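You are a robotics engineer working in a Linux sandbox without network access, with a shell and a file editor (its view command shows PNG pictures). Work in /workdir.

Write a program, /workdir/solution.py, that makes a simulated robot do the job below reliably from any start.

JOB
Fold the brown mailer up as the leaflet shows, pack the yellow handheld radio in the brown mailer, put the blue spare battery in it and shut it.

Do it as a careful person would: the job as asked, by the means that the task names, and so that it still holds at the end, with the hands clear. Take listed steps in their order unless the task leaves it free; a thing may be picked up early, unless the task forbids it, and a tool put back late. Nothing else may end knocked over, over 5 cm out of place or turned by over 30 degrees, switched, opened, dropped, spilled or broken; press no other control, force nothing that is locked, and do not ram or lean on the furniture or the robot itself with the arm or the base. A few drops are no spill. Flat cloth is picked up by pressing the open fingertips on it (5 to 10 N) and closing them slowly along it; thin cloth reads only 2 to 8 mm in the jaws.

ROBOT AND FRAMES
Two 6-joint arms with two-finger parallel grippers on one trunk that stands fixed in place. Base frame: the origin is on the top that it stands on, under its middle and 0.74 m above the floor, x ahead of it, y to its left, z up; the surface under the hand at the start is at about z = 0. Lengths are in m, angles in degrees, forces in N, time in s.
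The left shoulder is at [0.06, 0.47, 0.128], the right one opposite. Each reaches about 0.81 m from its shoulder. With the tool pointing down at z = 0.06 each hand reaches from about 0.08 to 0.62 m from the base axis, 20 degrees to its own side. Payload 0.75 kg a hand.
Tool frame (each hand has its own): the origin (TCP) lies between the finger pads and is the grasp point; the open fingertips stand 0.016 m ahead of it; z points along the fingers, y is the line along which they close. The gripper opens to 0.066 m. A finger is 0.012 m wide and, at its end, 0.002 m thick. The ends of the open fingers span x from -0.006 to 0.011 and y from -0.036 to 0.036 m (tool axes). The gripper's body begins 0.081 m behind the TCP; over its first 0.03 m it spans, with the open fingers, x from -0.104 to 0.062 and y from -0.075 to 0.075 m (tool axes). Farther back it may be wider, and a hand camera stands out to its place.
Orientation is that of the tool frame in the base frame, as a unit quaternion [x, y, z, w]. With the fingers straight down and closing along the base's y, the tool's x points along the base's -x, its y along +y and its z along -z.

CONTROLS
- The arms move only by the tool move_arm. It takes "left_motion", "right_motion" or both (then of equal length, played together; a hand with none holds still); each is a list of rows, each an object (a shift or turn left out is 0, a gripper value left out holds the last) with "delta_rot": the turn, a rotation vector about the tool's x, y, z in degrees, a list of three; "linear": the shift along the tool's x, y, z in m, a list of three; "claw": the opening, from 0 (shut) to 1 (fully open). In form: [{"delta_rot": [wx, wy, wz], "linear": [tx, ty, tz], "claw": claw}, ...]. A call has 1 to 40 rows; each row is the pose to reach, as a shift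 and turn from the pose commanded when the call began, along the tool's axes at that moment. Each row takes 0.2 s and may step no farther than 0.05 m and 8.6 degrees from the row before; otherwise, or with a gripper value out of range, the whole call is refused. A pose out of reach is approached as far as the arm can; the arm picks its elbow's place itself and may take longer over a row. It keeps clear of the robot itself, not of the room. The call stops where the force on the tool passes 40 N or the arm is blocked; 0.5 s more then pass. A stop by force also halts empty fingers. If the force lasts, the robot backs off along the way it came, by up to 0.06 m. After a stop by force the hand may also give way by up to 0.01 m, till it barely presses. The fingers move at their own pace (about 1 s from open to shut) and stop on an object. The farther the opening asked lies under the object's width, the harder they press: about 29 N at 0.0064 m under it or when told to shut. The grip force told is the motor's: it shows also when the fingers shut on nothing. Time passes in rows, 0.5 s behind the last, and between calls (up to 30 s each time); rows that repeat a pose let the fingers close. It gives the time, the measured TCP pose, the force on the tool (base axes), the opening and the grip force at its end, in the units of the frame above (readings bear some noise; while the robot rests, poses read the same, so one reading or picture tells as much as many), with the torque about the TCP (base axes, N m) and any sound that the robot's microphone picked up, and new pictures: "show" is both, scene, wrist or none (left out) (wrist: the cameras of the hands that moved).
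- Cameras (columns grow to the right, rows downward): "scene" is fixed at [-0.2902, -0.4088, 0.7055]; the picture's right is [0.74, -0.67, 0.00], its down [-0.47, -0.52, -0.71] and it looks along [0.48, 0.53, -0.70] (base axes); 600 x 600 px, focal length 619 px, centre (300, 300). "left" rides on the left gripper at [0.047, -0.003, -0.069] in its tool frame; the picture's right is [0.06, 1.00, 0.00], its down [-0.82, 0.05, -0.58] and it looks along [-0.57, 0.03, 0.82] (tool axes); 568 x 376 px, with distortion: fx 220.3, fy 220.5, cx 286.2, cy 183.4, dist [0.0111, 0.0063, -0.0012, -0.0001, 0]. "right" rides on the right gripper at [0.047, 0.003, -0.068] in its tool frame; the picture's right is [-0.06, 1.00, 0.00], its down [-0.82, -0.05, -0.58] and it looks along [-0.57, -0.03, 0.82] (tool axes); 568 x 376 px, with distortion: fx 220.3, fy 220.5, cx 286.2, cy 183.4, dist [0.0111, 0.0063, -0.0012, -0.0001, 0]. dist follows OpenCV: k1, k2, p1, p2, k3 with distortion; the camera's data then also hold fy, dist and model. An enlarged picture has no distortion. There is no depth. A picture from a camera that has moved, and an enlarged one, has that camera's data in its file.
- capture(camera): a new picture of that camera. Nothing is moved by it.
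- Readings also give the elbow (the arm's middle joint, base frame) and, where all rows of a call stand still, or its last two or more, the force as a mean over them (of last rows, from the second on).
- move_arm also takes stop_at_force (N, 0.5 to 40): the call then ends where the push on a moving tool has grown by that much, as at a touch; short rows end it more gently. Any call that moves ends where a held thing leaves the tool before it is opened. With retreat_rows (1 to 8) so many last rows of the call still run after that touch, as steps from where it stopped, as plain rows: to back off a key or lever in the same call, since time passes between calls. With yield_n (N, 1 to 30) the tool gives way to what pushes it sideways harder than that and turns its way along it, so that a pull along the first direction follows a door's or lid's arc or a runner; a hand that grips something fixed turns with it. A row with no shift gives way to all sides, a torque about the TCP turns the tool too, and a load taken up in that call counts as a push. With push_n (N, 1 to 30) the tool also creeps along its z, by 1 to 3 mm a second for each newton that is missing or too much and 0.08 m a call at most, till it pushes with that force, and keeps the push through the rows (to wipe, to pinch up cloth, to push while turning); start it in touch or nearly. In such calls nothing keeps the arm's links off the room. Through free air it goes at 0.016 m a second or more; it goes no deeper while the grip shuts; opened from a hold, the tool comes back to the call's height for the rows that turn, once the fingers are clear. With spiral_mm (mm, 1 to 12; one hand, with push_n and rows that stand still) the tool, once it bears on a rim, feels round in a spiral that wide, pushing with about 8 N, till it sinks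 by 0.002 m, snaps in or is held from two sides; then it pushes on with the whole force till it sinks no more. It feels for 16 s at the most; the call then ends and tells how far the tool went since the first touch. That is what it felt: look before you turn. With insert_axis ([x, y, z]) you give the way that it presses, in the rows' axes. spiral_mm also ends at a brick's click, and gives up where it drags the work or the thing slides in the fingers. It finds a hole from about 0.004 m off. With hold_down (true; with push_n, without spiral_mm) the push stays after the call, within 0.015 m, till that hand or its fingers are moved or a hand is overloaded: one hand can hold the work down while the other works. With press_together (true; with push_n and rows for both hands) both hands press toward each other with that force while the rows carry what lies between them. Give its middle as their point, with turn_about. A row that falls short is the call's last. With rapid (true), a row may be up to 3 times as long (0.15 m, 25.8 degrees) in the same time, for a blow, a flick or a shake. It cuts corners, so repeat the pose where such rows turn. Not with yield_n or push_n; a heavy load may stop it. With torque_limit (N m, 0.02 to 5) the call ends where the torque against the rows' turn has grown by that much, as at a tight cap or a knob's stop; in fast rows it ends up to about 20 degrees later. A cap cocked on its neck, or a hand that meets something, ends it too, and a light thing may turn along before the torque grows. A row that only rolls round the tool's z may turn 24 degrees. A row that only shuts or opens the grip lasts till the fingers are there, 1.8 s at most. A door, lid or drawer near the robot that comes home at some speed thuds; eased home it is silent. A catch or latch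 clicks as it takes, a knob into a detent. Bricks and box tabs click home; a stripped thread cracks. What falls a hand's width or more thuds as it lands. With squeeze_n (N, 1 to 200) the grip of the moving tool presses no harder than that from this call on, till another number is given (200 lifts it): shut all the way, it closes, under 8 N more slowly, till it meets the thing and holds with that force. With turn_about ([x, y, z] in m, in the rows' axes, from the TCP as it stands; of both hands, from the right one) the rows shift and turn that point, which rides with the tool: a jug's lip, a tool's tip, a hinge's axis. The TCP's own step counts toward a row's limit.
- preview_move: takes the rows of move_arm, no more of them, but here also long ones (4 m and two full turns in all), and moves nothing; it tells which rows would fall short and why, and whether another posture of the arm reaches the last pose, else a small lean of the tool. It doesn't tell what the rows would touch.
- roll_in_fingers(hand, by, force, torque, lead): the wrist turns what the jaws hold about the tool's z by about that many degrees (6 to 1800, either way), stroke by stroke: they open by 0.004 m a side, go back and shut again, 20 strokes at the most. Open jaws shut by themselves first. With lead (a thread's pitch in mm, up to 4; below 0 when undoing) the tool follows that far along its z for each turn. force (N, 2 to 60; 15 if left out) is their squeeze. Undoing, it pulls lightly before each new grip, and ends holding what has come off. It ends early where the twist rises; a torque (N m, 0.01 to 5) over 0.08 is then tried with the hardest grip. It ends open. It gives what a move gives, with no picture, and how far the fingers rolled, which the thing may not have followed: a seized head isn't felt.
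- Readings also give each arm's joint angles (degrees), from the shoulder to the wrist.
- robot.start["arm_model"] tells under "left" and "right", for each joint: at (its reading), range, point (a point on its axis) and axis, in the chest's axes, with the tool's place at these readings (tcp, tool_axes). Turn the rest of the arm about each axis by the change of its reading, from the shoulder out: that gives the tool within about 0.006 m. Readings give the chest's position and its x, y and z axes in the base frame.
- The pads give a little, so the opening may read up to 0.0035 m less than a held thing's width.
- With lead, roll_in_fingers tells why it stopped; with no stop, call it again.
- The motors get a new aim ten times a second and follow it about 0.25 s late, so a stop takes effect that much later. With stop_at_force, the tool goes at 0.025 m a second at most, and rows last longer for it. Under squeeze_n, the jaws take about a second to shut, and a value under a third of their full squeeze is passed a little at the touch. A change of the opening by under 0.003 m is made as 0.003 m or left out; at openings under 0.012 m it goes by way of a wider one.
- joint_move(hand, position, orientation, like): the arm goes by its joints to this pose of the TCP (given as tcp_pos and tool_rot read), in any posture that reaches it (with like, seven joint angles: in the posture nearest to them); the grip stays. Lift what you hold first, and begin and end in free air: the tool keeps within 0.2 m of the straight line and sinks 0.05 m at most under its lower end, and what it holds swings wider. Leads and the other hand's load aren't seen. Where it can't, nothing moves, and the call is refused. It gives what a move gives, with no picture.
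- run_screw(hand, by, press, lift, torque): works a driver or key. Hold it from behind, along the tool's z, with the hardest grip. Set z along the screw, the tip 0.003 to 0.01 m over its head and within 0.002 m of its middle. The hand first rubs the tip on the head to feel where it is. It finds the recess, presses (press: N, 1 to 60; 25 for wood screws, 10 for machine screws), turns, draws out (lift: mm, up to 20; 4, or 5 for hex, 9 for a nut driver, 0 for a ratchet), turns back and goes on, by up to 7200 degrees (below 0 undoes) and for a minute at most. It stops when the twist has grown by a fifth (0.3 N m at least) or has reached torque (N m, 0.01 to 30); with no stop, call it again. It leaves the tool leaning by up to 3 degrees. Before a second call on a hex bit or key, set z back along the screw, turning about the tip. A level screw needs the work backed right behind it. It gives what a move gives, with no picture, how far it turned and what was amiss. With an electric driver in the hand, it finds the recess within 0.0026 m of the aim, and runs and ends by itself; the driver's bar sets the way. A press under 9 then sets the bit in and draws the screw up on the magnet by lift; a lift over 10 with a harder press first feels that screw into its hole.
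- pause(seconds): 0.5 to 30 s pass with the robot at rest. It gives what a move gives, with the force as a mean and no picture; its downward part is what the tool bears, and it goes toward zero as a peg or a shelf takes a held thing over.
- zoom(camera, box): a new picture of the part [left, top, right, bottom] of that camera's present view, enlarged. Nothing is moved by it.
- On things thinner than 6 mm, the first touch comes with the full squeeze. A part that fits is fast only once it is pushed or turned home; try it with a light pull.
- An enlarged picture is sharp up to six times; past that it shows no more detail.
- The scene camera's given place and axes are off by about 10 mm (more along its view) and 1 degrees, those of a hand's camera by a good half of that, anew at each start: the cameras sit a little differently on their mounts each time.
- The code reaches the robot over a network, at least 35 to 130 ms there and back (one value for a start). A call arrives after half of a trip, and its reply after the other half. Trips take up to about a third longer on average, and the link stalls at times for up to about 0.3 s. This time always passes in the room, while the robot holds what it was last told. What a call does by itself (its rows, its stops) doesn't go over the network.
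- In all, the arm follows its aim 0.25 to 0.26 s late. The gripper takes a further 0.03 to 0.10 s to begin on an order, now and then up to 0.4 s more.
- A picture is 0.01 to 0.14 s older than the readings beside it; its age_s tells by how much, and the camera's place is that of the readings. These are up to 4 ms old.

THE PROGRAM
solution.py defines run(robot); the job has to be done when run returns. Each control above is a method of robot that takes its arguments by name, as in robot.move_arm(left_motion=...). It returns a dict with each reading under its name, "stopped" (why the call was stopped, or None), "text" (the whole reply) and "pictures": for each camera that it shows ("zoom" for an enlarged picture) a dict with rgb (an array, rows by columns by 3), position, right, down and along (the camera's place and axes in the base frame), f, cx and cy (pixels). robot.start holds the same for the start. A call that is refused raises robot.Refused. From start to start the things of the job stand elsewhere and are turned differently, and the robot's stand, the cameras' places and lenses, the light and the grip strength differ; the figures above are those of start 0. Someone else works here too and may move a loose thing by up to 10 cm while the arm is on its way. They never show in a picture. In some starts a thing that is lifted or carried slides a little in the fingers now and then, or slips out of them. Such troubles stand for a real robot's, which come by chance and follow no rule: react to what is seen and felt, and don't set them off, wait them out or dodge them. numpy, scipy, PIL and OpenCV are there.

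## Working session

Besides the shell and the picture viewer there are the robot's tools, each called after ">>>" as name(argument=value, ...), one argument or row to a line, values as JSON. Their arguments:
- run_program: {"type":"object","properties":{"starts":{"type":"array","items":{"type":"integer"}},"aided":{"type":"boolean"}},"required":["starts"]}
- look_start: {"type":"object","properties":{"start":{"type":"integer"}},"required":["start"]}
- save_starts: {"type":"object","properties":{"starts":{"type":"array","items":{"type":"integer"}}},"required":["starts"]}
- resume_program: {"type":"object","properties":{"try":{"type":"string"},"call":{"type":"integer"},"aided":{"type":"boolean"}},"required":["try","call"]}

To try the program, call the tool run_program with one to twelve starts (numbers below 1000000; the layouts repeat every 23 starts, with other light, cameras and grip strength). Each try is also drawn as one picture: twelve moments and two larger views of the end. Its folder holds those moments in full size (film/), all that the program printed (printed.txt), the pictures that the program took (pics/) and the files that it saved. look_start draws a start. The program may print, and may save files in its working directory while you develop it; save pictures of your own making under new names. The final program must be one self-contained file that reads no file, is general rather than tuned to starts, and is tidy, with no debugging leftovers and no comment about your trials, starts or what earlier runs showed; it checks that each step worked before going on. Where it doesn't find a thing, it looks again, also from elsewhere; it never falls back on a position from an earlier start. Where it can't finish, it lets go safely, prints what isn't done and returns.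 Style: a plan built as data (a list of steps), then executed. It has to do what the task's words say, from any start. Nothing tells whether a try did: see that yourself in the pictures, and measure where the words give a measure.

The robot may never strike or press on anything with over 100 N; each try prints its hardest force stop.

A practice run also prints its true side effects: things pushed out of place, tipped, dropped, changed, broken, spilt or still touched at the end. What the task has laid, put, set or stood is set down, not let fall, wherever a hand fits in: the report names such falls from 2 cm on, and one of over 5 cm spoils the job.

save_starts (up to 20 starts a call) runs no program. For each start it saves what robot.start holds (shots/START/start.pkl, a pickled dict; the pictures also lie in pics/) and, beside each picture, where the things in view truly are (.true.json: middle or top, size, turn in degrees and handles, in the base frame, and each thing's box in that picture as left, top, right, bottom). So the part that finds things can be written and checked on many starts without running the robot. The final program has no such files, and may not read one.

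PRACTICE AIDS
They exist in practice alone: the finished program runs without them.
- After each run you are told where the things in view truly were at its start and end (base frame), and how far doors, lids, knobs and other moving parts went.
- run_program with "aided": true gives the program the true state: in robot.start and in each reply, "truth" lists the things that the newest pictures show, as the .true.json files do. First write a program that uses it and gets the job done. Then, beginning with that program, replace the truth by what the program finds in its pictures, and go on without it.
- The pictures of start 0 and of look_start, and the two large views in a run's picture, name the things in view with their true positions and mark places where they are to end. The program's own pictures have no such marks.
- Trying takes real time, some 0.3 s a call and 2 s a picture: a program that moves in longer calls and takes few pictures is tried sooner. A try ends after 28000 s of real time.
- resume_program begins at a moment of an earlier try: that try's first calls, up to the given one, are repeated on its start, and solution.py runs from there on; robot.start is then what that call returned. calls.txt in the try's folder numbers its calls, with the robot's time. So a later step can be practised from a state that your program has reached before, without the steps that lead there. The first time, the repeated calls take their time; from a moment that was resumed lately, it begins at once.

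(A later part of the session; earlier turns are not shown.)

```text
truly, parts that move: brown mailer right lid wing turns from 90 (shut) to 0 (open) degrees: 0 at the start, 0 to 0.1 on the way, 0.1 at the end; brown mailer lid turns from 90 (shut) to 0 (open) degrees: -0 at the start, -0.1 to 0.3 on the way, -0.1 at the end; brown mailer tuck flap turns from 90 (shut) to 0 (open) degrees: -0 at the start, -0 to 0.1 on the way, 0.1 at the end; brown mailer right back ear turns from 90 (shut) to 0 (open) degrees: 0 at the start, 0 to 0.3 on the way, 0.3 at the end; brown mailer back wall turns from 90 (shut) to 0 (open) degrees: -0 at the start, -0.1 to 0.5 on the way, -0.1 at the end; brown mailer left lid wing turns from 90 (shut) to 0 (open) degrees: 0 at the start, 0 to 0.1 on the way, 0.1 at the end; brown mailer right outer wall turns from 90 (shut) to 0 (open) degrees: -0 at the start, -0 to 0.6 on the way, 0 at the end; brown mailer right wall top turns from 90 (shut) to 0 (open) degrees: 0 at the start, -0.1 to 0 on the way, 0 at the end
Trouble with the step 'raise the front wall': the right hand cannot reach [342.  50. 102.].
Trouble with the step 'raise the front wall': the right hand cannot reach [369.  44. 102.].
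Trouble with the step 'raise the front wall': the right hand cannot reach [390.  39. 102.].
Trouble with the step 'raise the front wall': the right hand cannot reach [403.  36. 102.].
LEFT 21

start 23: the program ran to its end; ended at 632 s after 381 calls; force stops 0; side effects: none; picture: runs/060_start23/film.png
truly, at the start (base frame, m): brown mailer middle [0.138, 0.144, 0.002], turned -122.0 degrees; yellow handheld radio middle [0.186, -0.242, 0.021], turned -90.0 degrees; brown mailer inside top [0.142, 0.142, 0.003], turned -122.0 degrees; blue spare battery middle [0.086, -0.233, 0.019], turned -97.0 degrees; brown mailer left lid wing middle [0.338, 0.14, 0.002], turned to 0.0 degrees (shut 90.0, open 0.0); brown mailer left back ear middle [0.27, 0.192, 0.002], turned to 0.0 degrees (shut 90.0, open 0.0); brown mailer lid middle [0.283, 0.052, 0.002], turned to -0.0 degrees (shut 90.0, open 0.0); brown mailer back wall middle [0.211, 0.098, 0.002], turned to -0.0 degrees (shut 90.0, open 0.0); brown mailer tuck flap middle [0.351, 0.009, 0.002], turned to -0.0 degrees (shut 90.0, open 0.0); brown mailer right lid wing middle [0.227, -0.035, 0.002], turned to 0.0 degrees (shut 90.0, open 0.0); brown mailer left outer wall middle [0.205, 0.248, 0.002], turned to -0.0 degrees (shut 90.0, open 0.0); mailer leaflet middle [0.554, 0.032, 0.133], turned -109.0 degrees; brown mailer left wall top middle [0.224, 0.279, 0.002], turned to 0.0 degrees (shut 90.0, open 0.0); brown mailer left inner wall middle [0.243, 0.308, 0.002], turned to 0.0 degrees (shut 90.0, open 0.0); black job board middle [0.131, -0.235, 0.012], turned -93.0 degrees; brown mailer right back ear middle [0.15, 0.005, 0.002], turned to 0.0 degrees (shut 90.0, open 0.0)
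truly, at the end (base frame, m): brown mailer middle [0.198, 0.0, 0.002], turned -20.0 degrees; duster middle [0.352, 0.551, 0.018], its own corners [[0.282, 0.526, 0.001], [0.23, 0.578, 0.007], [0.5, 0.556, 0.001], [0.378, 0.436, 0.001]], 28% lying open; black job board middle [0.131, -0.236, 0.012], turned -93.0 degrees; brown mailer back wall middle [0.216, 0.05, 0.034], turned to 91.0 degrees (shut 90.0, open 0.0); brown mailer right wall top middle [0.28, -0.03, 0.067], turned to 85.5 degrees (shut 90.0, open 0.0); brown mailer front wall middle [0.179, -0.051, 0.034], turned to 89.3 degrees (shut 90.0, open 0.0); brown mailer tuck flap middle [0.18, -0.048, 0.033], turned to 88.1 degrees (shut 90.0, open 0.0); brown mailer right outer wall middle [0.283, -0.032, 0.034], turned to 89.6 degrees (shut 90.0, open 0.0); brown mailer right inner wall middle [0.276, -0.029, 0.035], turned to 93.8 degrees (shut 90.0, open 0.0); brown mailer left wall top middle [0.115, 0.03, 0.067], turned to 88.6 degrees (shut 90.0, open 0.0); brown mailer lid middle [0.198, 0.0, 0.064], turned to 91.5 degrees (shut 90.0, open 0.0); brown mailer left lid wing middle [0.124, 0.028, 0.04], turned to 91.1 degrees (shut 90.0, open 0.0); brown mailer left outer wall middle [0.112, 0.031, 0.034], turned to 89.6 degrees (shut 90.0, open 0.0)
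truly, parts that move: brown mailer left lid wing turns from 90 (shut) to 0 (open) degrees: 0 at the start, 0 to 159.4 on the way, 91.1 at the end; brown mailer left back ear turns from 90 (shut) to 0 (open) degrees: 0 at the start, -6.7 to 149.2 on the way, 89.5 at the end; brown mailer lid turns from 90 (shut) to 0 (open) degrees: -0 at the start, -96.6 to 91.5 on the way, 91.5 at the end; brown mailer back wall turns from 90 (shut) to 0 (open) degrees: -0 at the start, -0 to 139.4 on the way, 91 at the end; brown mailer tuck flap turns from 90 (shut) to 0 (open) degrees: -0 at the start, -0 to 121.4 on the way, 88.1 at the end; brown mailer right lid wing turns from 90 (shut) to 0 (open) degrees: 0 at the start, 0 to 165.7 on the way, 94.9 at the end; brown mailer left outer wall turns from 90 (shut) to 0 (open) degrees: -0 at the start, -0 to 90.4 on the way, 89.6 at the end; brown mailer left wall top turns from 90 (shut) to 0 (open) degrees: 0 at the start, -0.2 to 98.2 on the way, 88.6 at the end
LEFT 0
```

```bash
cd /workdir; for s in 5 22; do echo "--- $s"; sed -n '/^== 1 /,$p' runs/060_start$s/log.txt | cut -c1-230 | head -48; done
```

```text
--- 5
== 1 lay the blank ready call 29 t 54 > 
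30 approach<drag~ l[84,100,17]e[0,-1,0]F[0,0,2]w0 r[86,-106,18]e[1,-2,1]F[-1,-5,1]w0 > 
32 drag l[85,99,6]e[0,-1,0]F[0,-1,2]w0 r[85,-98,8]e[0,2,2]F[0,-4,1]w0 > 
33 drag l[88,98,4]e[3,-2,-2]F[-7,2,10]w0 r[72,-97,8]e[-13,3,2]F[3,-2,2]w0 > mai[129,140,2,-16,0]
34 leave<drag l[81,102,68]e[1,0,-8]F[0,-1,-2]w0 r[107,-120,64]e[-4,2,-7]F[-2,5,-1]w0 > 
37 retire<drag~ l[-25,162,165]e[-5,0,-5]F[0,-2,-4]w66 r[133,-95,165]e[0,0,-5]F[0,-4,-2]w66 > 
40 LOOK placed [144. 158. -31.]->[132. 141. -16.] front=0 back=-0 lid=1 340:487/335:442/401:517 > 
== 2 raise the front wall call 40 t 70 > 
41 bear_down<scoop_front~ r[40,-10,18]e[-2,-1,1]F[1,-7,0]w0 > 
42 bear_down<scoop_front r[38,-3,5]e[2,2,1]F[1,-6,8]w0 > 
43 bear_down<scoop_front r[38,-3,4]e[2,2,0]F[1,1,14]w0 > 
44 approach<crack~ l[-130,21,14]e[0,-1,1]F[0,0,2]w66 > 
47 crack<scoop_front l[-119,24,1]e[0,2,0]F[-16,6,10]w66 r[38,-3,4]e[2,2,0]F[5,-3,15]w0 > 
48 crack<scoop_front l[-94,26,38]e[13,4,-2]F[0,1,-3]w66 > mai[132,141,2,-17,0] front=7
49 scoop_front<raise_front l[-131,22,33]e[2,0,0]F[1,0,2]w66 r[40,-4,4]e[4,1,0]F[2,-1,16]w0 > 
51 LOOK scoop_front<raise_front [132. 141. -16.]->[135. 143. -17.] front=6 back=-0 lid=0 97:248/324:516 > 
52 scoop_front<raise_front l[-63,25,25]e[-3,0,0]F[-6,4,0]w21 > mai[147,141,2,-23,0] front=58 Rfe=-2
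53 lean_front<scoop_front l[-49,24,29]e[9,-1,4]F[8,-3,5]w3 > mai[143,143,2,-22,0] front=75
54 release<scoop_front r[70,-29,77]e[1,1,-2]F[1,7,0]w0 > mai[141,145,2,-21,0]
54 raise_front~ r[70,-29,77]e[1,1,-2]F[1,7,0]w0 > 
## Trouble with the step 'raise the front wall': the right hand cannot reach [342.  36. 102.].
57 withdraw<recover r[100,-48,137]e[0,0,0]F[0,0,-2]w23 > mai[142,147,2,-19,0] front=77
58 withdraw<recover l[-64,24,97]e[0,-1,-1]F[1,1,-3]w23 > mai[163,142,2,-21,0] front=43
59 withdraw<recover~ l[-67,24,223]e[1,-1,-1]F[-1,-1,-2]w23 > 
60 withdraw<recover~ r[105,-189,226]e[-2,-2,2]F[0,6,2]w23 > 
61 recover~ l[-20,95,235]e[0,0,0]F[1,-1,2]w66 r[47,-122,236]e[0,0,1]F[1,6,2]w66 > 
64 LOOK recover [135. 143. -17.]->[166. 143. -20.] front=41 back=0 lid=0 372:428/388:425/379:509 > 
65 retire<recover~ l[-11,156,169]e[1,0,-1]F[0,0,2]w66 r[92,-125,168]e[-2,1,-2]F[0,0,1]w66 > 
68 LOOK run<_run_code [166. 143. -20.]->[166. 144. -20.] front=41 back=-0 lid=1 336:473/361:455/377:510 > 
69 bear_down<scoop_front~ r[37,-10,17]e[-6,-1,1]F[0,-8,0]w0 > 
70 bear_down<scoop_front r[36,-4,5]e[0,1,1]F[0,-7,7]w0 > mai[163,144,2,-21,0]
71 bear_down<scoop_front r[36,-4,4]e[0,1,0]F[1,2,16]w0 > 
72 approach<scoop_front~ l[-143,24,29]e[-1,-1,-1]F[-1,-1,2]w66 > 
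73 scoop_front<raise_front l[-64,25,24]e[-3,0,0]F[-6,3,0]w20 > front=73
74 lean_front<scoop_front l[-58,25,25]e[0,0,0]F[3,-5,0]w2 > front=79
75 release<scoop_front r[74,-28,78]e[3,2,0]F[1,8,0]w0 > 
75 raise_front~ r[74,-28,78]e[3,2,0]F[1,8,0]w0 > 
## Trouble with the step 'raise the front wall': the right hand cannot reach [368.  26. 102.].
78 withdraw<recover r[103,-48,139]e[0,0,1]F[-1,0,-3]w23 > 
79 withdraw<recover l[-70,27,94]e[0,2,-1]F[0,2,-2]w24 > mai[185,136,2,-21,0] front=44
80 withdraw<recover~ l[-73,27,223]e[0,2,-1]F[0,0,-3]w24 > 
81 withdraw<recover~ r[111,-192,223]e[1,0,-1]F[0,6,1]w23 > 
82 recover~ l[-39,90,233]e[0,0,-2]F[2,-2,2]w66 r[40,-128,232]e[-1,-3,-3]F[0,4,2]w66 > 
85 LOOK recover [166. 144. -20.]->[188. 138. -21.] front=42 back=-0 lid=1 370:430/382:433/340:509 > 
86 retire<recover~ l[-33,148,168]e[0,1,-2]F[2,-2,1]w66 r[76,-132,168]e[1,0,-2]F[-1,1,1]w66 > 
89 LOOK run<_run_code [188. 138. -21.]->[188. 138. -21.] front=41 back=-0 lid=1 351:476/381:459/335:511 > 
90 bear_down<scoop_front~ r[40,-11,17]e[-3,-2,0]F[-1,-9,0]w0 > 
91 bear_down<scoop_front r[37,-4,5]e[1,1,1]F[1,-4,8]w0 > mai[185,139,2,-21,0]
--- 22
== 1 lay the blank ready call 29 t 53 > 
30 approach<drag~ l[83,101,18]e[-2,1,0]F[0,0,2]w0 r[84,-106,18]e[0,-1,1]F[-3,-4,0]w0 > 
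33 drag l[87,100,6]e[2,0,0]F[1,-1,2]w0 r[85,-98,7]e[0,2,1]F[-3,-6,2]w0 > 
34 drag l[89,100,7]e[4,0,1]F[-3,1,0]w0 r[77,-91,8]e[-8,9,2]F[2,5,5]w0 > mai[131,148,2,-14,0]
35 leave<drag l[79,98,80]e[-1,1,4]F[-1,1,-3]w0 r[105,-121,59]e[-2,6,-12]F[-2,4,-1]w0 > mai[131,146,2,-14,0]
38 retire<drag~ l[-22,160,170]e[-2,-1,0]F[1,-2,2]w66 r[129,-97,164]e[1,2,-6]F[0,-1,-1]w66 > 
41 LOOK placed [148. 160. -30.]->[128. 148. -14.] front=0 back=-1 lid=2 318:477/335:453/378:517 OUTLINE+29187 > 
== 2 raise the front wall call 41 t 70 > 
42 bear_down<scoop_front~ r[39,-11,14]e[-3,-2,-2]F[-1,-7,0]w0 > 
43 bear_down<scoop_front r[38,-4,5]e[2,1,2]F[2,-10,10]w0 > mai[131,150,2,-14,0]
44 bear_down<scoop_front r[38,-4,5]e[2,1,0]F[1,-5,15]w0 > 
45 approach<crack~ l[-131,24,14]e[-1,2,1]F[0,-1,1]w66 > 
48 crack<scoop_front l[-120,24,1]e[-1,2,0]F[-18,2,10]w66 r[38,-4,5]e[2,1,0]F[5,2,15]w0 > 
49 crack<scoop_front l[-104,27,38]e[3,5,-3]F[-7,1,-3]w66 > mai[135,150,2,-16,0] front=34 Rfe=-3
50 scoop_front<raise_front l[-130,21,33]e[3,-1,0]F[0,-1,2]w66 r[41,-4,5]e[5,1,0]F[2,1,14]w0 > front=11 Rfe=-1
52 LOOK scoop_front<raise_front [127. 148. -14.]->[132. 151. -16.] front=15 back=-0 lid=-0 82:233/191:515 > 
53 scoop_front<raise_front l[-61,23,24]e[0,-2,0]F[-5,4,1]w20 > mai[144,149,2,-18,0] front=68
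54 lean_front<scoop_front l[-52,22,26]e[7,-3,1]F[5,-5,3]w3 > front=75
55 release<scoop_front r[68,-33,78]e[-1,-2,-1]F[1,7,-1]w0 > mai[142,151,2,-18,0]
55 raise_front~ r[68,-33,78]e[-1,-2,-1]F[1,7,-1]w0 > 
## Trouble with the step 'raise the front wall': the right hand cannot reach [342.  50. 102.].
58 withdraw<recover r[96,-54,139]e[0,-1,0]F[0,0,-1]w23 > front=78
59 withdraw<recover l[-64,23,95]e[2,1,0]F[0,1,-2]w23 > mai[164,146,2,-16,0] front=43
60 withdraw<recover~ l[-71,22,224]e[-2,0,0]F[-2,0,-2]w23 > 
61 withdraw<recover~ r[102,-197,223]e[-1,1,-1]F[0,6,1]w23 > 
62 recover~ l[-14,95,235]e[1,-2,0]F[2,-2,2]w65 r[49,-131,234]e[-1,-1,-1]F[0,4,1]w65 > 
65 LOOK recover [132. 151. -16.]->[160. 147. -16.] front=42 back=-0 lid=1 340:410/393:422/423:512 > 
66 retire<recover~ l[5,156,169]e[0,-2,-1]F[0,-1,2]w65 r[90,-131,168]e[0,-1,-2]F[1,0,1]w65 > 
69 LOOK run<_run_code [160. 147. -16.]->[160. 148. -16.] front=42 back=-1 lid=2 296:467/377:468/416:512 > 
70 bear_down<scoop_front~ r[43,-11,18]e[0,-2,2]F[-1,-9,0]w0 > 
71 bear_down<scoop_front r[41,-6,5]e[5,-1,2]F[1,-7,9]w0 > mai[164,148,2,-16,0]
72 bear_down<scoop_front r[40,-6,5]e[4,-1,0]F[1,-4,14]w0 > 
73 approach<scoop_front~ l[-142,26,31]e[0,1,2]F[0,-1,2]w65 > 
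74 scoop_front<raise_front l[-62,24,25]e[-2,-1,0]F[-6,3,2]w21 > front=76
75 lean_front<scoop_front l[-58,23,26]e[0,-2,1]F[1,-7,0]w2 > front=79
76 release<scoop_front r[72,-29,79]e[2,0,0]F[0,8,-1]w0 > 
76 raise_front~ r[72,-29,79]e[2,0,0]F[0,8,-1]w0 > 
## Trouble with the step 'raise the front wall': the right hand cannot reach [369.  44. 102.].
79 withdraw<recover r[102,-50,137]e[0,0,-2]F[0,0,-2]w23 > 
80 withdraw<recover l[-69,23,95]e[1,-1,0]F[0,0,-3]w23 > mai[186,142,2,-17,0] front=44
81 withdraw<recover~ l[-71,27,224]e[3,2,0]F[0,0,-3]w23 > 
82 withdraw<recover~ r[97,-200,226]e[-3,1,2]F[0,5,4]w23 > 
83 recover~ l[-33,93,235]e[0,1,0]F[2,-1,2]w66 r[32,-134,235]e[-1,-3,0]F[-1,7,3]w66 > 
86 LOOK recover [160. 148. -16.]->[182. 143. -17.] front=42 back=-1 lid=1 310:429/395:459/411:511 > 
87 retire<recover~ l[-18,150,169]e[-1,-2,-1]F[-1,-1,1]w66 r[70,-135,168]e[0,1,-2]F[0,0,1]w66 > 
90 LOOK run<_run_code [182. 143. -17.]->[182. 144. -17.] front=43 back=-1 lid=2 334:469/384:468/418:511 > 
91 bear_down<scoop_front~ r[41,-7,18]e[-1,2,2]F[-1,-8,0]w0 > 
92 bear_down<scoop_front r[38,-3,5]e[2,2,2]F[1,-5,6]w0 > 
```

```bash
cd /workdir && for s in 4 5 6 12 13 15 16 17 19 20 22 23; do echo "--- $s"; sed -n '/^== 1 /,/^== 2/p' runs/060_start$s/log.txt | grep 'drag l\|LOOK placed' | cut -c1-150 | tail -n +2; done
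```

```text
--- 4
34 drag l[90,99,6]e[5,-1,0]F[-3,1,1]w0 r[84,-89,8]e[-1,11,2]F[3,5,7]w0 > mai[120,150,2,-13,0]
35 leave<drag l[79,98,70]e[0,1,-6]F[-1,1,-2]w0 r[97,-123,57]e[-2,5,-14]F[-1,4,-1]w0 > mai[119,147,2,-13,0]
41 LOOK placed [150. 156. -28.]->[121. 144. -14.] front=0 back=0 lid=-0 331:485/332:460/425:517 OUTLINE+13322 > 
--- 5
33 drag l[88,98,4]e[3,-2,-2]F[-7,2,10]w0 r[72,-97,8]e[-13,3,2]F[3,-2,2]w0 > mai[129,140,2,-16,0]
34 leave<drag l[81,102,68]e[1,0,-8]F[0,-1,-2]w0 r[107,-120,64]e[-4,2,-7]F[-2,5,-1]w0 > 
40 LOOK placed [144. 158. -31.]->[132. 141. -16.] front=0 back=-0 lid=1 340:487/335:442/401:517 > 
--- 6
34 drag l[91,101,4]e[6,1,-2]F[-4,3,5]w0 r[81,-88,7]e[-4,12,1]F[2,5,8]w0 > mai[137,156,2,-15,0]
35 leave<drag l[77,98,70]e[-1,3,-6]F[-1,-1,-2]w0 r[100,-126,55]e[-3,4,-16]F[-1,5,0]w0 > mai[136,153,2,-15,0]
41 LOOK placed [151. 160. -29.]->[130. 152. -15.] front=-1 back=-0 lid=1 337:480/329:431/424:517 OUTLINE+21324 > 
--- 12
33 drag l[91,103,4]e[6,3,-2]F[-7,3,9]w0 r[76,-94,8]e[-9,6,2]F[4,-8,8]w0 > mai[127,134,2,-11,0]
34 leave<drag l[80,101,68]e[2,3,-8]F[0,0,-3]w0 r[104,-125,64]e[-4,2,-7]F[-2,4,-1]w0 > 
40 LOOK placed [149. 160. -30.]->[128. 134. -11.] front=1 back=-1 lid=1 338:487/330:443/390:517 OUTLINE+69849 > 
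--- 13
34 drag l[89,100,4]e[4,0,-2]F[-8,2,10]w0 r[80,-85,8]e[-5,15,2]F[-4,5,8]w0 > mai[112,149,2,-8,0]
35 leave<drag l[81,94,69]e[1,-1,-7]F[0,1,-4]w0 r[98,-122,56]e[-6,8,-15]F[-1,5,-1]w0 > mai[112,145,2,-8,0]
41 LOOK placed [149. 161. -29.]->[109. 144.  -8.] front=0 back=-0 lid=1 355:484/327:455/359:517 OUTLINE+81853 > 
55 LOOK placed [109. 144.  -8.]->[109. 144.  -8.] front=0 back=-0 lid=0 357:471/335:464/352:517 > 
59 drag l[87,98,6]e[2,-2,0]F[1,-1,2]w0 r[85,-101,8]e[0,-1,2]F[-1,-6,5]w0 > mai[112,148,2,-8,0]
60 drag l[90,100,4]e[5,0,-2]F[-6,2,2]w0 r[84,-93,8]e[-1,7,2]F[-1,5,6]w0 > mai[128,152,2,-15,0]
61 leave<drag l[82,99,71]e[3,0,-5]F[-1,1,-2]w0 r[98,-127,60]e[0,0,-11]F[-1,5,-1]w0 > mai[127,150,2,-15,0]
67 LOOK placed [149. 154. -28.]->[124. 149. -15.] front=0 back=-1 lid=1 326:480/342:457/373:517 > 
--- 15
34 drag l[93,101,1]e[8,1,-5]F[-7,4,10]w0 r[83,-88,7]e[-2,12,1]F[4,6,6]w0 > mai[135,138,2,-10,0]
35 leave<drag l[79,96,65]e[3,1,-11]F[-1,0,-2]w0 r[101,-124,57]e[1,6,-14]F[-1,5,-1]w0 > mai[142,132,2,-5,0]
41 LOOK placed [152. 158. -29.]->[145. 134.  -5.] front=0 back=-0 lid=1 361:485/251:441/398:516 OUTLINE+71857 > 
55 LOOK placed [145. 134.  -5.]->[145. 134.  -5.] front=0 back=-1 lid=2 360:470/273:459/397:515 > 
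59 drag l[86,101,6]e[1,1,0]F[1,-1,1]w0 r[87,-98,8]e[2,2,2]F[-2,-4,1]w0 > 
60 drag l[88,101,1]e[3,1,-5]F[-7,3,6]w0 r[79,-90,8]e[-6,10,2]F[1,4,6]w0 > mai[124,147,2,-15,0]
61 leave<drag l[81,97,66]e[0,1,-9]F[0,0,-2]w0 r[104,-122,60]e[0,7,-11]F[-1,6,-1]w0 > 
67 LOOK placed [148. 159. -29.]->[127. 148. -15.] front=0 back=-1 lid=1 312:482/282:427/389:517 > 
--- 16
33 drag l[89,99,5]e[4,-1,-1]F[-5,3,5]w0 r[81,-88,8]e[-4,12,2]F[-1,6,10]w0 > mai[113,150,2,-11,0]
34 leave<drag l[81,97,72]e[1,1,-4]F[-1,0,-2]w0 r[98,-126,54]e[-5,3,-17]F[-1,4,0]w0 > mai[112,147,2,-11,0]
40 LOOK placed [149. 159. -29.]->[116. 148. -11.] front=-0 back=-0 lid=1 321:472/336:458/320:517 OUTLINE+56613 > 
--- 17
32 drag l[86,100,5]e[1,0,-1]F[-7,5,12]w0 r[82,-95,7]e[-3,5,1]F[3,2,7]w0 > mai[138,156,2,-23,0]
33 leave<drag l[82,100,69]e[0,0,-7]F[0,0,-2]w0 r[100,-123,62]e[0,2,-9]F[0,4,-2]w0 > 
39 LOOK placed [146. 154. -27.]->[141. 153. -24.] front=1 back=-0 lid=1 299:481/364:458/335:517 > 
--- 19
34 drag l[92,100,4]e[7,0,-2]F[-2,0,3]w0 r[84,-89,8]e[-1,11,2]F[-4,2,6]w0 > mai[140,160,2,-25,0]
35 leave<drag l[78,97,70]e[1,0,-6]F[0,0,-2]w0 r[98,-123,57]e[-1,5,-13]F[-2,5,-1]w0 > mai[139,158,2,-25,0]
41 LOOK placed [152. 157. -29.]->[137. 158. -25.] front=0 back=0 lid=-0 298:476/346:451/374:517 > 
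--- 20
34 drag l[91,100,5]e[6,0,-1]F[-6,5,7]w0 r[82,-82,8]e[-3,18,2]F[3,6,8]w0 > mai[121,151,2,-10,0]
35 leave<drag l[77,94,70]e[-1,1,-6]F[0,0,-3]w0 r[96,-124,56]e[-5,8,-15]F[-1,5,0]w0 > mai[120,148,2,-11,0]
41 LOOK placed [152. 161. -29.]->[120. 149. -10.] front=-1 back=-1 lid=1 340:482/342:458/361:517 OUTLINE+66857 > 
--- 22
34 drag l[89,100,7]e[4,0,1]F[-3,1,0]w0 r[77,-91,8]e[-8,9,2]F[2,5,5]w0 > mai[131,148,2,-14,0]
35 leave<drag l[79,98,80]e[-1,1,4]F[-1,1,-3]w0 r[105,-121,59]e[-2,6,-12]F[-2,4,-1]w0 > mai[131,146,2,-14,0]
41 LOOK placed [148. 160. -30.]->[128. 148. -14.] front=0 back=-1 lid=2 318:477/335:453/378:517 OUTLINE+29187 > 
--- 23
34 drag l[91,99,4]e[6,-1,-2]F[3,-3,7]w0 r[89,-94,8]e[4,6,2]F[0,-7,5]w0 > mai[150,152,2,-29,0]
35 leave<drag l[80,99,69]e[1,-1,-7]F[-1,1,-3]w0 r[94,-124,66]e[1,2,-5]F[-1,5,0]w0 > 
41 LOOK placed [151. 151. -26.]->[146. 151. -28.] front=-0 back=-0 lid=1 339:484/355:444/378:517 > 
```

```bash
cd /workdir && for s in 4 12 16 17 6 20; do echo "--- $s"; sed -n '/^== 2 /,/^== 3/p' runs/060_start$s/log.txt | grep -v 'withdraw\|retire\|recover~\|bear_down<scoop_front~\|approach' | cut -c1-170 | awk '/did not get|cannot reach/{print; exit} {print}'; done
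```

```text
--- 4
== 2 raise the front wall call 41 t 72 > 
43 bear_down<scoop_front r[37,-4,5]e[1,1,2]F[1,-5,10]w0 > 
44 bear_down<scoop_front r[36,-4,5]e[0,1,0]F[-1,-2,12]w0 > 
48 crack<scoop_front l[-127,20,4]e[-8,-2,4]F[-18,6,20]w66 r[36,-4,5]e[0,1,0]F[5,3,16]w0 > 
49 crack<scoop_front l[-106,24,36]e[0,2,-5]F[-8,0,-4]w66 > back=3 mai[121,149,4,-14,3] front=20
50 scoop_front<raise_front l[-133,20,33]e[0,-2,-1]F[0,-1,2]w66 r[46,-4,5]e[2,1,0]F[2,-4,14]w0 > back=0 mai[121,149,2,-14,0] front=3
52 LOOK scoop_front<raise_front [113. 146. -14.]->[121. 146. -15.] front=6 back=3 lid=-3 102:260/318:516 > 
53 scoop_front<raise_front l[-78,23,24]e[-17,-2,-1]F[-16,7,7]w22 > mai[141,146,2,-19,0] front=38 Rfe=-4
54 lean_front<scoop_front l[-67,22,27]e[-9,-3,2]F[-7,2,14]w18 > front=40
## Trouble with the step 'raise the front wall': the left hand did not get the front; its fingers stand 18 mm apart.
--- 12
== 2 raise the front wall call 40 t 73 > 
42 bear_down<scoop_front r[38,-4,6]e[2,1,3]F[0,-9,10]w0 > 
43 bear_down<scoop_front r[38,-4,6]e[2,1,0]F[1,1,14]w0 > 
47 crack<scoop_front l[-120,23,2]e[-1,1,1]F[-16,0,16]w66 r[38,-4,6]e[2,1,0]F[5,-1,14]w0 > 
48 crack<scoop_front l[-92,27,37]e[15,5,-4]F[0,0,-2]w66 > mai[131,135,2,-13,0] front=3
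49 scoop_front<raise_front l[-133,23,31]e[0,1,-2]F[0,0,2]w66 r[41,-5,6]e[4,0,0]F[2,5,14]w0 > 
51 LOOK scoop_front<raise_front [127. 134. -11.]->[131. 135. -13.] front=4 back=1 lid=-1 125:245/314:516 > 
## Trouble with the step 'raise the front wall': the front wall still lies flat.
61 LOOK recover [131. 135. -13.]->[134. 132. -13.] front=2 back=-0 lid=0 331:381/366:387/415:517 > 
65 LOOK run<_run_code [134. 132. -13.]->[134. 132. -13.] front=3 back=-0 lid=0 343:470/348:471/394:517 > 
67 bear_down<scoop_front r[38,-2,6]e[2,3,3]F[1,-5,7]w0 > 
68 bear_down<scoop_front r[37,-2,6]e[1,3,0]F[0,2,11]w0 > 
71 crack<scoop_front l[-118,22,2]e[1,0,1]F[-15,3,13]w66 r[37,-2,6]e[1,3,0]F[5,5,14]w0 > 
72 crack<scoop_front l[-107,26,31]e[0,4,-9]F[-10,-3,-10]w66 > back=2 mai[137,130,3,-14,1] front=26 Rfe=-6
73 scoop_front<raise_front l[-132,22,31]e[2,0,-2]F[1,-1,2]w66 r[40,-3,6]e[4,2,0]F[3,4,13]w0 > back=0 front=7 Rfe=1
75 LOOK scoop_front<raise_front [134. 131. -13.]->[138. 130. -14.] front=8 back=0 lid=-1 125:248/318:516 > 
76 scoop_front<raise_front l[-78,30,20]e[-18,5,-4]F[-16,9,5]w22 > mai[158,127,2,-22,0] front=35 Rfe=-4
77 lean_front<scoop_front l[-67,29,22]e[-9,4,-3]F[-7,6,9]w20 > 
## Trouble with the step 'raise the front wall': the left hand did not get the front; its fingers stand 20 mm apart.
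--- 16
== 2 raise the front wall call 40 t 70 > 
42 bear_down<scoop_front r[38,-3,5]e[2,2,2]F[1,-3,8]w0 > 
43 bear_down<scoop_front r[38,-3,5]e[2,2,0]F[1,2,12]w0 > 
47 crack<scoop_front l[-120,25,-1]e[-1,3,-1]F[-16,2,11]w66 r[38,-3,5]e[2,2,0]F[5,1,14]w0 > 
48 crack<scoop_front l[-92,28,36]e[14,6,-5]F[-1,0,-3]w66 > mai[116,147,2,-12,0] front=6
49 scoop_front<raise_front l[-134,22,30]e[-1,0,-3]F[0,-1,3]w66 r[41,-3,5]e[4,2,0]F[3,6,15]w0 > 
51 LOOK scoop_front<raise_front [115. 148. -11.]->[120. 149. -12.] front=3 back=-1 lid=1 76:231/306:517 > 
## Trouble with the step 'raise the front wall': the front wall still lies flat.
61 LOOK recover [120. 149. -12.]->[122. 145. -12.] front=7 back=-0 lid=0 357:366/353:373/314:517 > 
65 LOOK run<_run_code [122. 145. -12.]->[122. 145. -12.] front=5 back=-1 lid=1 342:463/332:465/340:517 > 
67 bear_down<scoop_front r[38,-4,5]e[2,1,2]F[1,-9,8]w0 > mai[117,146,2,-12,0]
68 bear_down<scoop_front r[38,-4,5]e[2,1,0]F[1,4,15]w0 > 
70 crack<scoop_front l[-116,25,1]e[3,3,-3]F[-12,1,3]w66 r[39,-4,5]e[3,1,0]F[6,0,15]w0 > mai[120,145,2,-13,0]
71 crack<scoop_front l[-106,27,32]e[1,5,-8]F[-9,0,-9]w66 > mai[124,145,3,-13,1] front=32 Rfe=-6
72 scoop_front<raise_front l[-133,22,32]e[1,0,-1]F[1,0,2]w66 r[38,-4,5]e[5,1,0]F[1,-5,15]w0 > front=10 Rfe=1
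74 LOOK scoop_front<raise_front [125. 145. -12.]->[128. 146. -14.] front=7 back=-1 lid=1 82:233/311:517 > 
75 scoop_front<raise_front l[-82,24,22]e[-21,-1,-2]F[-18,10,4]w22 > back=2 mai[138,144,3,-18,2] front=40 Rfe=-11
76 lean_front<scoop_front l[-70,24,23]e[-12,-1,-2]F[-9,2,8]w19 > back=0 mai[138,144,2,-19,0] front=44 Rfe=-7
## Trouble with the step 'raise the front wall': the left hand did not get the front; its fingers stand 19 mm apart.
--- 17
== 2 raise the front wall call 39 t 70 > 
41 bear_down<scoop_front r[37,-4,5]e[1,1,1]F[1,-6,8]w0 > 
42 bear_down<scoop_front r[37,-4,5]e[1,1,0]F[-1,0,13]w0 > 
44 crack<scoop_front l[-121,22,1]e[-2,0,1]F[-20,9,14]w66 r[37,-4,5]e[1,1,0]F[4,-3,14]w0 > 
45 crack<scoop_front l[-106,25,38]e[1,3,-3]F[-11,2,-1]w66 > mai[141,157,2,-24,0] front=32
46 scoop_front<raise_front l[-133,22,33]e[0,0,0]F[2,-4,0]w66 r[41,-4,4]e[3,1,0]F[1,-2,14]w0 > front=9
48 LOOK scoop_front<raise_front [139. 154. -24.]->[143. 155. -25.] front=-2 back=-0 lid=1 74:239/298:517 > 
## Trouble with the step 'raise the front wall': the front wall still lies flat.
58 LOOK recover [143. 155. -25.]->[145. 150. -25.] front=9 back=-0 lid=1 315:387/364:396/300:516 > 
62 LOOK run<_run_code [145. 150. -25.]->[145. 149. -25.] front=10 back=-0 lid=0 296:477/364:460/311:516 > 
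64 bear_down<scoop_front r[37,-3,5]e[1,2,1]F[3,-3,8]w0 > mai[143,154,2,-24,0]
65 bear_down<scoop_front r[37,-3,4]e[1,2,0]F[0,2,14]w0 > 
67 scoop_front<raise_front l[-64,23,25]e[-4,-2,0]F[-8,2,2]w21 > front=74
68 lean_front<scoop_front l[-58,24,26]e[0,-1,1]F[1,-3,1]w2 > front=79
69 release<scoop_front r[72,-29,77]e[1,0,-1]F[0,7,0]w0 > 
70 raise_front~ r[263,-41,80]e[3,-1,0]F[-1,-9,-1]w66 > 
71 lean_front<raise_front l[-35,24,18]e[0,-1,2]F[-3,1,7]w2 > mai[145,154,2,-25,0] front=138 Lfe=-2 Rfe=-2
72 raise_front l[-37,25,18]e[-5,0,4]F[-6,3,14]w13 > Lfe=-4 Rfe=-4
74 lean_front<raise_front l[-52,25,24]e[0,0,-1]F[2,-2,4]w2 > front=95 Lfe=-1 Rfe=-1
76 LOOK run<_run_code [145. 149. -25.]->[147. 153. -25.] back=-0 lid=0 156:298/370:561 > 
== 3 lift the lid call 76 t 127 > 
--- 6
== 2 raise the front wall call 41 t 73 > 
43 bear_down<scoop_front r[38,-4,4]e[2,1,0]F[1,-4,9]w0 > mai[136,155,2,-15,0]
44 bear_down<scoop_front r[37,-3,4]e[1,2,0]F[1,4,16]w0 > 
48 crack<scoop_front l[-120,22,1]e[-1,0,1]F[-16,5,9]w66 r[38,-3,3]e[2,2,0]F[4,-3,14]w0 > 
49 crack<scoop_front l[-94,24,41]e[13,2,0]F[0,0,-3]w66 > mai[140,155,2,-17,0] front=8
50 scoop_front<raise_front l[-133,20,35]e[0,-2,2]F[1,-1,2]w66 r[41,-4,3]e[4,1,0]F[1,-5,15]w0 > 
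52 LOOK scoop_front<raise_front [129. 152. -15.]->[134. 154. -17.] front=2 back=1 lid=-1 90:245/369:517 > 
## Trouble with the step 'raise the front wall': the front wall still lies flat.
62 LOOK recover [134. 154. -17.]->[136. 150. -17.] front=9 back=0 lid=-0 334:383/359:365/372:517 > 
66 LOOK run<_run_code [136. 150. -17.]->[136. 150. -17.] front=7 back=0 lid=-0 337:472/343:443/424:517 > 
68 bear_down<scoop_front r[37,-5,4]e[1,0,0]F[1,-5,8]w0 > 
69 bear_down<scoop_front r[36,-4,4]e[0,1,0]F[0,-2,13]w0 > mai[141,153,2,-17,0]
71 scoop_front<raise_front l[-64,22,25]e[-4,-3,1]F[-7,3,2]w20 > mai[144,153,2,-17,0] front=73
72 lean_front<scoop_front l[-59,23,24]e[-1,-2,-1]F[2,-5,-1]w2 > front=77
73 release<scoop_front r[71,-30,76]e[0,-1,-1]F[1,9,0]w0 > 
73 raise_front~ r[71,-30,76]e[0,-1,-1]F[1,9,0]w0 > 
## Trouble with the step 'raise the front wall': the right hand cannot reach [344.  45. 102.].
--- 20
== 2 raise the front wall call 41 t 74 > 
43 bear_down<scoop_front r[40,-3,5]e[4,2,1]F[1,-4,8]w0 > mai[120,150,2,-11,0]
44 bear_down<scoop_front r[40,-3,4]e[4,2,0]F[1,-6,15]w0 > 
48 crack<scoop_front l[-116,26,1]e[3,4,1]F[-14,1,3]w66 r[44,-3,4]e[8,2,0]F[7,2,16]w0 > mai[124,149,2,-11,0]
49 crack<scoop_front l[-91,26,40]e[16,4,-1]F[0,0,-3]w66 > mai[128,149,2,-12,0]
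50 scoop_front<raise_front l[-131,22,34]e[3,0,1]F[0,-1,2]w66 r[42,-3,4]e[9,2,0]F[3,3,16]w0 > 
52 LOOK scoop_front<raise_front [123. 148. -10.]->[127. 150. -12.] front=-2 back=2 lid=-3 92:264/266:517 > 
## Trouble with the step 'raise the front wall': the front wall still lies flat.
62 LOOK recover [127. 150. -12.]->[130. 147. -12.] front=0 back=-0 lid=0 361:387/364:370/316:517 > 
66 LOOK run<_run_code [130. 147. -12.]->[130. 147. -12.] front=-0 back=-1 lid=1 358:473/354:464/369:517 > 
68 bear_down<scoop_front r[38,-4,4]e[2,1,1]F[1,-7,8]w0 > 
69 bear_down<scoop_front r[38,-4,4]e[2,1,0]F[1,-5,15]w0 > 
73 crack<scoop_front l[-120,23,0]e[-1,1,-1]F[-16,2,9]w66 r[38,-4,4]e[2,1,0]F[5,-5,16]w0 > 
74 crack<scoop_front l[-98,24,37]e[8,2,-4]F[0,0,-3]w66 > mai[132,147,2,-13,0] front=9
75 scoop_front<raise_front l[-133,20,34]e[0,-2,1]F[0,-1,2]w66 r[41,-4,4]e[3,1,0]F[2,-7,17]w0 > 
77 LOOK scoop_front<raise_front [128. 147. -12.]->[132. 148. -13.] front=-1 back=0 lid=-1 88:264/288:517 > 
## Trouble with the step 'raise the front wall': the front wall still lies flat.
87 LOOK recover [132. 148. -13.]->[134. 145. -12.] front=10 back=0 lid=-0 360:388/372:381/315:517 > 
91 LOOK run<_run_code [134. 145. -12.]->[134. 145. -13.] front=9 back=-1 lid=1 356:473/354:463/375:517 > 
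93 bear_down<scoop_front r[40,-4,5]e[4,1,1]F[1,-7,9]w0 > mai[134,147,2,-13,0]
94 bear_down<scoop_front r[40,-4,4]e[4,1,0]F[0,-5,14]w0 > 
96 scoop_front<raise_front l[-69,24,24]e[-8,-1,0]F[-7,4,0]w21 > mai[154,145,2,-19,0] front=51
97 lean_front<scoop_front l[-47,22,29]e[11,-3,4]F[7,-3,10]w3 > mai[149,147,2,-17,0] front=74
98 release<scoop_front r[72,-32,77]e[2,-3,-1]F[1,9,-1]w0 > mai[147,148,2,-16,0]
98 raise_front~ r[72,-32,77]e[2,-3,-1]F[1,9,-1]w0 > 
## Trouble with the step 'raise the front wall': the right hand cannot reach [350.  56. 102.].
```

```bash
cd /workdir && sed -n '/def drag/,/def crack/p' tmp/src_v2/50_fold.py; grep -n 'FOR_FRONT,' tmp/src_v2/80_plan.py; for d in runs/05[0-3]_start*; do echo "--- $d"; sed -n '/^== 1 /,/^== 2/p' $d/log.txt | grep 'drag l\|LOOK placed\|!!' | cut -c1-170; done
```

```text
    def drag(self, goal):
        """Slide the flat blank to a place with a fingertip of each hand on it."""
        mailer, rig, u = self.mailer, self.rig, 85

        def fingers():
            return {hand: self.tip((u, side * 100, CARD + 0.5), 180 - mailer.place[2], 0, 10 - side * 12, -side, force=-6 * EZ)
                    for hand, side in SIDE.items()}

        first = fingers()
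        self.approach(first)
        rig.move({hand: [way.back(0), way] for hand, way in first.items()}, speed=50)
        begin, paths = mailer.place.copy(), {hand: [] for hand in HANDS}
        for share in np.linspace(0, 1, 5)[1:]:
            mailer.place[:] = begin + share * (goal - begin)
            for hand, way in fingers().items():
                paths[hand].append(way)
        rig.move(paths, speed=70, rest=1)
        left, right = (self.arms[hand].point(first[hand].at) for hand in HANDS)
        mailer.place[2] = np.degrees(np.arctan2(*(left - right)[1::-1])) - 90
        mailer.place[:2] = ((left + right) / 2 - mailer.R @ vec(u, 0, 0))[:2]
        self.leave(HANDS)
        self.retire(*HANDS)

    def crack(self, hand, hinge, radius, preload, begin, end, camera=-1):
6:FOR_FRONT, FOR_BACK = vec(155, 145, -42), vec(165, 180, -15)
--- runs/050_start14
--- runs/051_start14
--- runs/052_start0
31 drag l[84,100,4]e[-1,0,0]F[0,1,11]w0 r[86,-99,7]e[1,1,4]F[3,-10,14]w0 > 
32 drag l[82,101,4]e[-3,1,0]F[-10,2,10]w0 r[86,-98,8]e[1,2,4]F[0,1,9]w0 > mai[154,146,2,-39,0]
33 leave<drag l[87,99,72]e[1,-1,-1]F[1,0,-2]w0 r[100,-121,66]e[-1,1,-2]F[-2,4,-1]w0 > 
37 LOOK placed [154. 146. -41.]->[151. 146. -39.] front=1 back=-0 lid=1 354:499/324:411/413:517 > 
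--- runs/052_start18
32 drag l[86,100,5]e[1,0,1]F[-1,5,26]w0 r[100,-108,7]e[15,-8,3]F[-3,-13,15]w0 > 
   !! 33 ['stopped in row 3 (left hand): the force on the tool passed its limit at 42 N (the readings are from after the stop); the commanded pose is now the mea']
33 drag l[-33,106,5]e[-118,6,1]F[3,-1,1]w0 r[118,-35,9]e[33,65,5]F[2,-4,1]w0 > mai[107,146,2,1,0]
47 LOOK placed [122. 146.  -0.]->[123. 147.  -0.] front=-0 back=-0 lid=1 363:469/337:469/336:517 > 
49 drag l[85,102,5]e[0,2,1]F[0,1,15]w0 r[88,-100,7]e[3,0,4]F[0,-5,11]w0 > 
50 drag l[82,106,4]e[-3,6,1]F[-10,4,18]w0 r[95,-93,7]e[10,7,3]F[1,5,8]w0 > mai[145,144,2,-34,0]
51 leave<drag l[86,96,69]e[0,1,-5]F[-1,0,-3]w0 r[89,-126,66]e[-2,1,-2]F[-2,4,-1]w0 > mai[144,143,2,-36,0]
55 LOOK placed [158. 144. -38.]->[154. 142. -35.] front=0 back=-0 lid=0 342:497/338:424/352:517 > 
--- runs/052_start21
31 drag l[85,99,4]e[0,-1,1]F[0,2,14]w0 r[85,-99,6]e[0,1,3]F[-1,-9,13]w0 > 
32 drag l[83,102,5]e[-2,2,1]F[-9,0,12]w0 r[96,-93,6]e[11,7,2]F[7,-4,10]w0 > mai[161,131,2,-30,0]
33 leave<drag l[84,99,70]e[-2,1,-3]F[0,0,-2]w0 r[91,-123,65]e[1,1,-4]F[-2,4,-1]w0 > 
37 LOOK placed [157. 141. -38.]->[156. 129. -32.] front=-2 back=-1 lid=2 320:495/299:391/385:517 > 
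--- runs/052_start3
31 drag l[84,100,5]e[-1,0,1]F[0,1,13]w0 r[86,-102,8]e[1,-2,5]F[-7,-8,10]w0 > 
32 drag l[84,109,5]e[-1,9,2]F[-8,6,13]w0 r[94,-93,8]e[9,7,4]F[2,2,7]w0 > mai[160,139,2,-30,0]
33 leave<drag l[85,92,70]e[1,-1,-3]F[-1,-2,-2]w0 r[90,-130,65]e[-2,-2,-3]F[-2,4,-2]w0 > 
37 LOOK placed [160. 146. -39.]->[158. 136. -31.] front=0 back=-0 lid=1 341:492/325:412/449:517 > 
--- runs/053_start0
33 drag l[85,101,4]e[0,1,0]F[1,0,10]w0 r[85,-99,7]e[0,1,4]F[5,-9,16]w0 > mai[139,148,2,-33,0]
34 drag l[82,103,4]e[-3,3,0]F[-9,1,11]w0 r[84,-97,8]e[-1,3,4]F[2,-1,12]w0 > mai[156,150,2,-40,0]
35 leave<drag l[87,100,72]e[1,1,-2]F[0,0,-2]w0 r[100,-122,64]e[-2,0,-4]F[-2,4,-2]w0 > 
39 LOOK placed [155. 147. -41.]->[152. 149. -40.] front=1 back=-0 lid=1 337:496/328:417/415:517 > 
--- runs/053_start11
33 drag l[85,100,5]e[0,0,1]F[0,0,15]w0 r[85,-100,7]e[0,0,4]F[4,-10,18]w0 > mai[159,111,2,-32,0]
34 drag l[87,101,5]e[2,1,1]F[4,0,7]w0 r[94,-95,7]e[9,5,4]F[9,-8,15]w0 > mai[159,144,2,-38,0]
35 leave<drag l[80,98,71]e[-1,0,-3]F[0,0,-3]w0 r[90,-122,65]e[-2,1,-3]F[-2,4,0]w0 > mai[157,145,2,-39,0]
39 LOOK placed [159. 141. -40.]->[159. 141. -39.] front=0 back=-0 lid=0 329:496/349:434/367:517 > 
--- runs/053_start18
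34 drag l[84,101,5]e[-1,1,1]F[0,3,18]w0 r[86,-102,7]e[1,-2,3]F[-3,-9,13]w0 > 
35 drag l[82,105,4]e[-3,5,1]F[-9,4,12]w0 r[97,-93,7]e[12,7,3]F[2,5,8]w0 > mai[146,143,2,-33,0]
36 leave<drag l[86,96,74]e[-1,0,1]F[-1,0,-3]w0 r[92,-124,65]e[3,2,-4]F[-3,4,-1]w0 > 
40 LOOK placed [158. 142. -38.]->[155. 141. -34.] front=-0 back=-0 lid=1 334:494/360:445/347:517 > 
--- runs/053_start2
32 drag l[85,103,4]e[0,3,0]F[1,1,10]w0 r[87,-100,7]e[2,0,3]F[-6,-6,14]w0 > 
33 drag l[82,107,4]e[-3,7,0]F[-5,4,9]w0 r[94,-89,7]e[9,11,4]F[1,5,8]w0 > mai[149,141,2,-27,0]
34 leave<drag l[85,94,74]e[-1,0,0]F[0,1,-1]w0 r[90,-127,64]e[-2,2,-4]F[-2,5,-1]w0 > mai[147,140,2,-28,0]
38 LOOK placed [160. 145. -39.]->[155. 134. -28.] front=0 back=-1 lid=0 324:483/334:427/393:517 > 
--- runs/053_start21
33 drag l[85,101,4]e[0,1,1]F[1,-1,12]w0 r[85,-101,6]e[0,-1,3]F[-1,-7,14]w0 > mai[154,101,2,-4,0]
34 drag l[81,105,4]e[-4,5,1]F[-9,3,13]w0 r[100,-92,5]e[15,8,2]F[8,-5,13]w0 > mai[163,133,2,-29,0]
35 leave<drag l[87,98,70]e[0,2,-3]F[-1,0,-1]w0 r[87,-126,63]e[3,0,-6]F[-2,4,-1]w0 > 
39 LOOK placed [158. 140. -37.]->[157. 132. -31.] front=-2 back=-1 lid=2 298:492/303:398/383:517 > 
--- runs/053_start3
33 drag l[84,101,4]e[-1,1,1]F[-2,2,20]w0 r[87,-100,8]e[2,0,5]F[-7,-10,14]w0 > 
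   !! 34 ['stopped in row 4 (left hand): the force on the tool passed its limit at 40 N (the readings are from after the stop); the commanded pose is now the mea']
34 drag l[-32,130,5]e[-117,30,1]F[5,0,1]w0 r[129,14,11]e[44,114,8]F[1,-6,0]w0 > mai[158,149,2,12,0]
48 LOOK placed [152. 152. -44.]->[158. 181. -70.] front=-1 back=59 lid=-100 15:397/32:421/56:560 OUTLINE+35701 > 
   !! 50 ["right hand out of reach, approached as far as the arm can: row 1 (row 1: the arm would meet the robot's body; short by 0.005 m and 1.0 degrees)"]
   !! 53 ["right hand out of reach, approached as far as the arm can: row 3 (row 3: the arm would meet the robot's body; short by 0.012 m and 1.0 degrees)"]
53 drag l[86,100,5]e[1,0,2]F[-1,-1,15]w0 r[84,-96,9]e[-1,4,6]F[1,1,3]w0 > 
67 LOOK placed [203. 195. -97.]->[202. 198. -98.] front=7 back=-1 lid=-10 50:515/39:404/61:517 OUTLINE+1560 > 
71 drag l[85,100,6]e[0,0,2]F[-2,0,14]w0 r[87,-101,8]e[2,-1,5]F[7,0,11]w0 > 
72 drag l[88,92,5]e[3,-8,2]F[6,-5,8]w0 r[75,-104,8]e[-10,-4,5]F[-6,6,7]w0 > mai[156,111,2,46,0]
73 leave<drag l[77,106,69]e[-2,-1,-5]F[0,-1,-2]w0 r[109,-114,63]e[-4,-2,-5]F[-3,4,-1]w0 > 
77 LOOK placed [153. 147. -46.]->[164. 174. -62.] front=5 back=12 lid=-20 80:504/40:434/64:518 OUTLINE+31715 > 
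91 LOOK placed [165. 174. -61.]->[164. 174. -62.] front=5 back=9 lid=-16 73:516/41:419/63:517 OUTLINE+619 > 
95 drag l[83,101,5]e[-2,1,2]F[0,-1,15]w0 r[83,-99,8]e[-2,1,4]F[9,-6,18]w0 > mai[157,114,2,46,0]
96 drag l[88,97,5]e[3,-3,2]F[8,-4,7]w0 r[67,-102,8]e[-18,-2,5]F[-6,3,9]w0 > mai[161,100,2,56,0]
97 leave<drag l[78,107,69]e[-2,2,-4]F[-1,-1,-2]w0 r[120,-115,62]e[-2,-1,-6]F[-3,4,-2]w0 > mai[162,96,2,57,0]
101 LOOK placed [154. 155. -48.]->[156. 161. -51.] front=6 back=11 lid=-19 68:517/58:428/58:517 OUTLINE+2383 > 
--- runs/053_start8
33 drag l[86,100,4]e[1,0,1]F[1,0,5]w0 r[86,-99,7]e[1,1,4]F[-4,-8,16]w0 > mai[143,60,2,16,0]
34 drag l[83,101,3]e[-2,1,-1]F[-6,0,1]w0 r[99,-89,8]e[14,11,4]F[8,-4,13]w0 > mai[137,135,2,-22,0]
35 leave<drag l[86,96,77]e[1,1,4]F[-1,0,-2]w0 r[83,-125,67]e[-3,1,-2]F[-2,4,-1]w0 > mai[142,124,2,-20,0]
39 LOOK placed [159. 140. -37.]->[144. 123. -21.] front=-0 back=-1 lid=1 363:497/301:399/302:517 OUTLINE+30032 > 
53 LOOK placed [144. 123. -21.]->[144. 123. -21.] front=-0 back=-1 lid=1 354:483/330:443/304:517 > 
57 drag l[87,100,4]e[2,0,1]F[0,1,15]w0 r[85,-101,7]e[0,-1,4]F[1,-5,12]w0 > 
58 drag l[83,105,4]e[-2,5,1]F[-9,3,12]w0 r[97,-95,7]e[12,5,4]F[8,-4,12]w0 > mai[153,141,2,-34,0]
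59 leave<drag l[87,99,72]e[2,2,-2]F[0,1,-2]w0 r[88,-127,69]e[-1,-2,0]F[-3,4,0]w0 > mai[152,142,2,-36,0]
63 LOOK placed [158. 141. -38.]->[154. 141. -36.] front=0 back=-1 lid=1 354:505/318:399/315:517 > 
--- runs/053_start9
```

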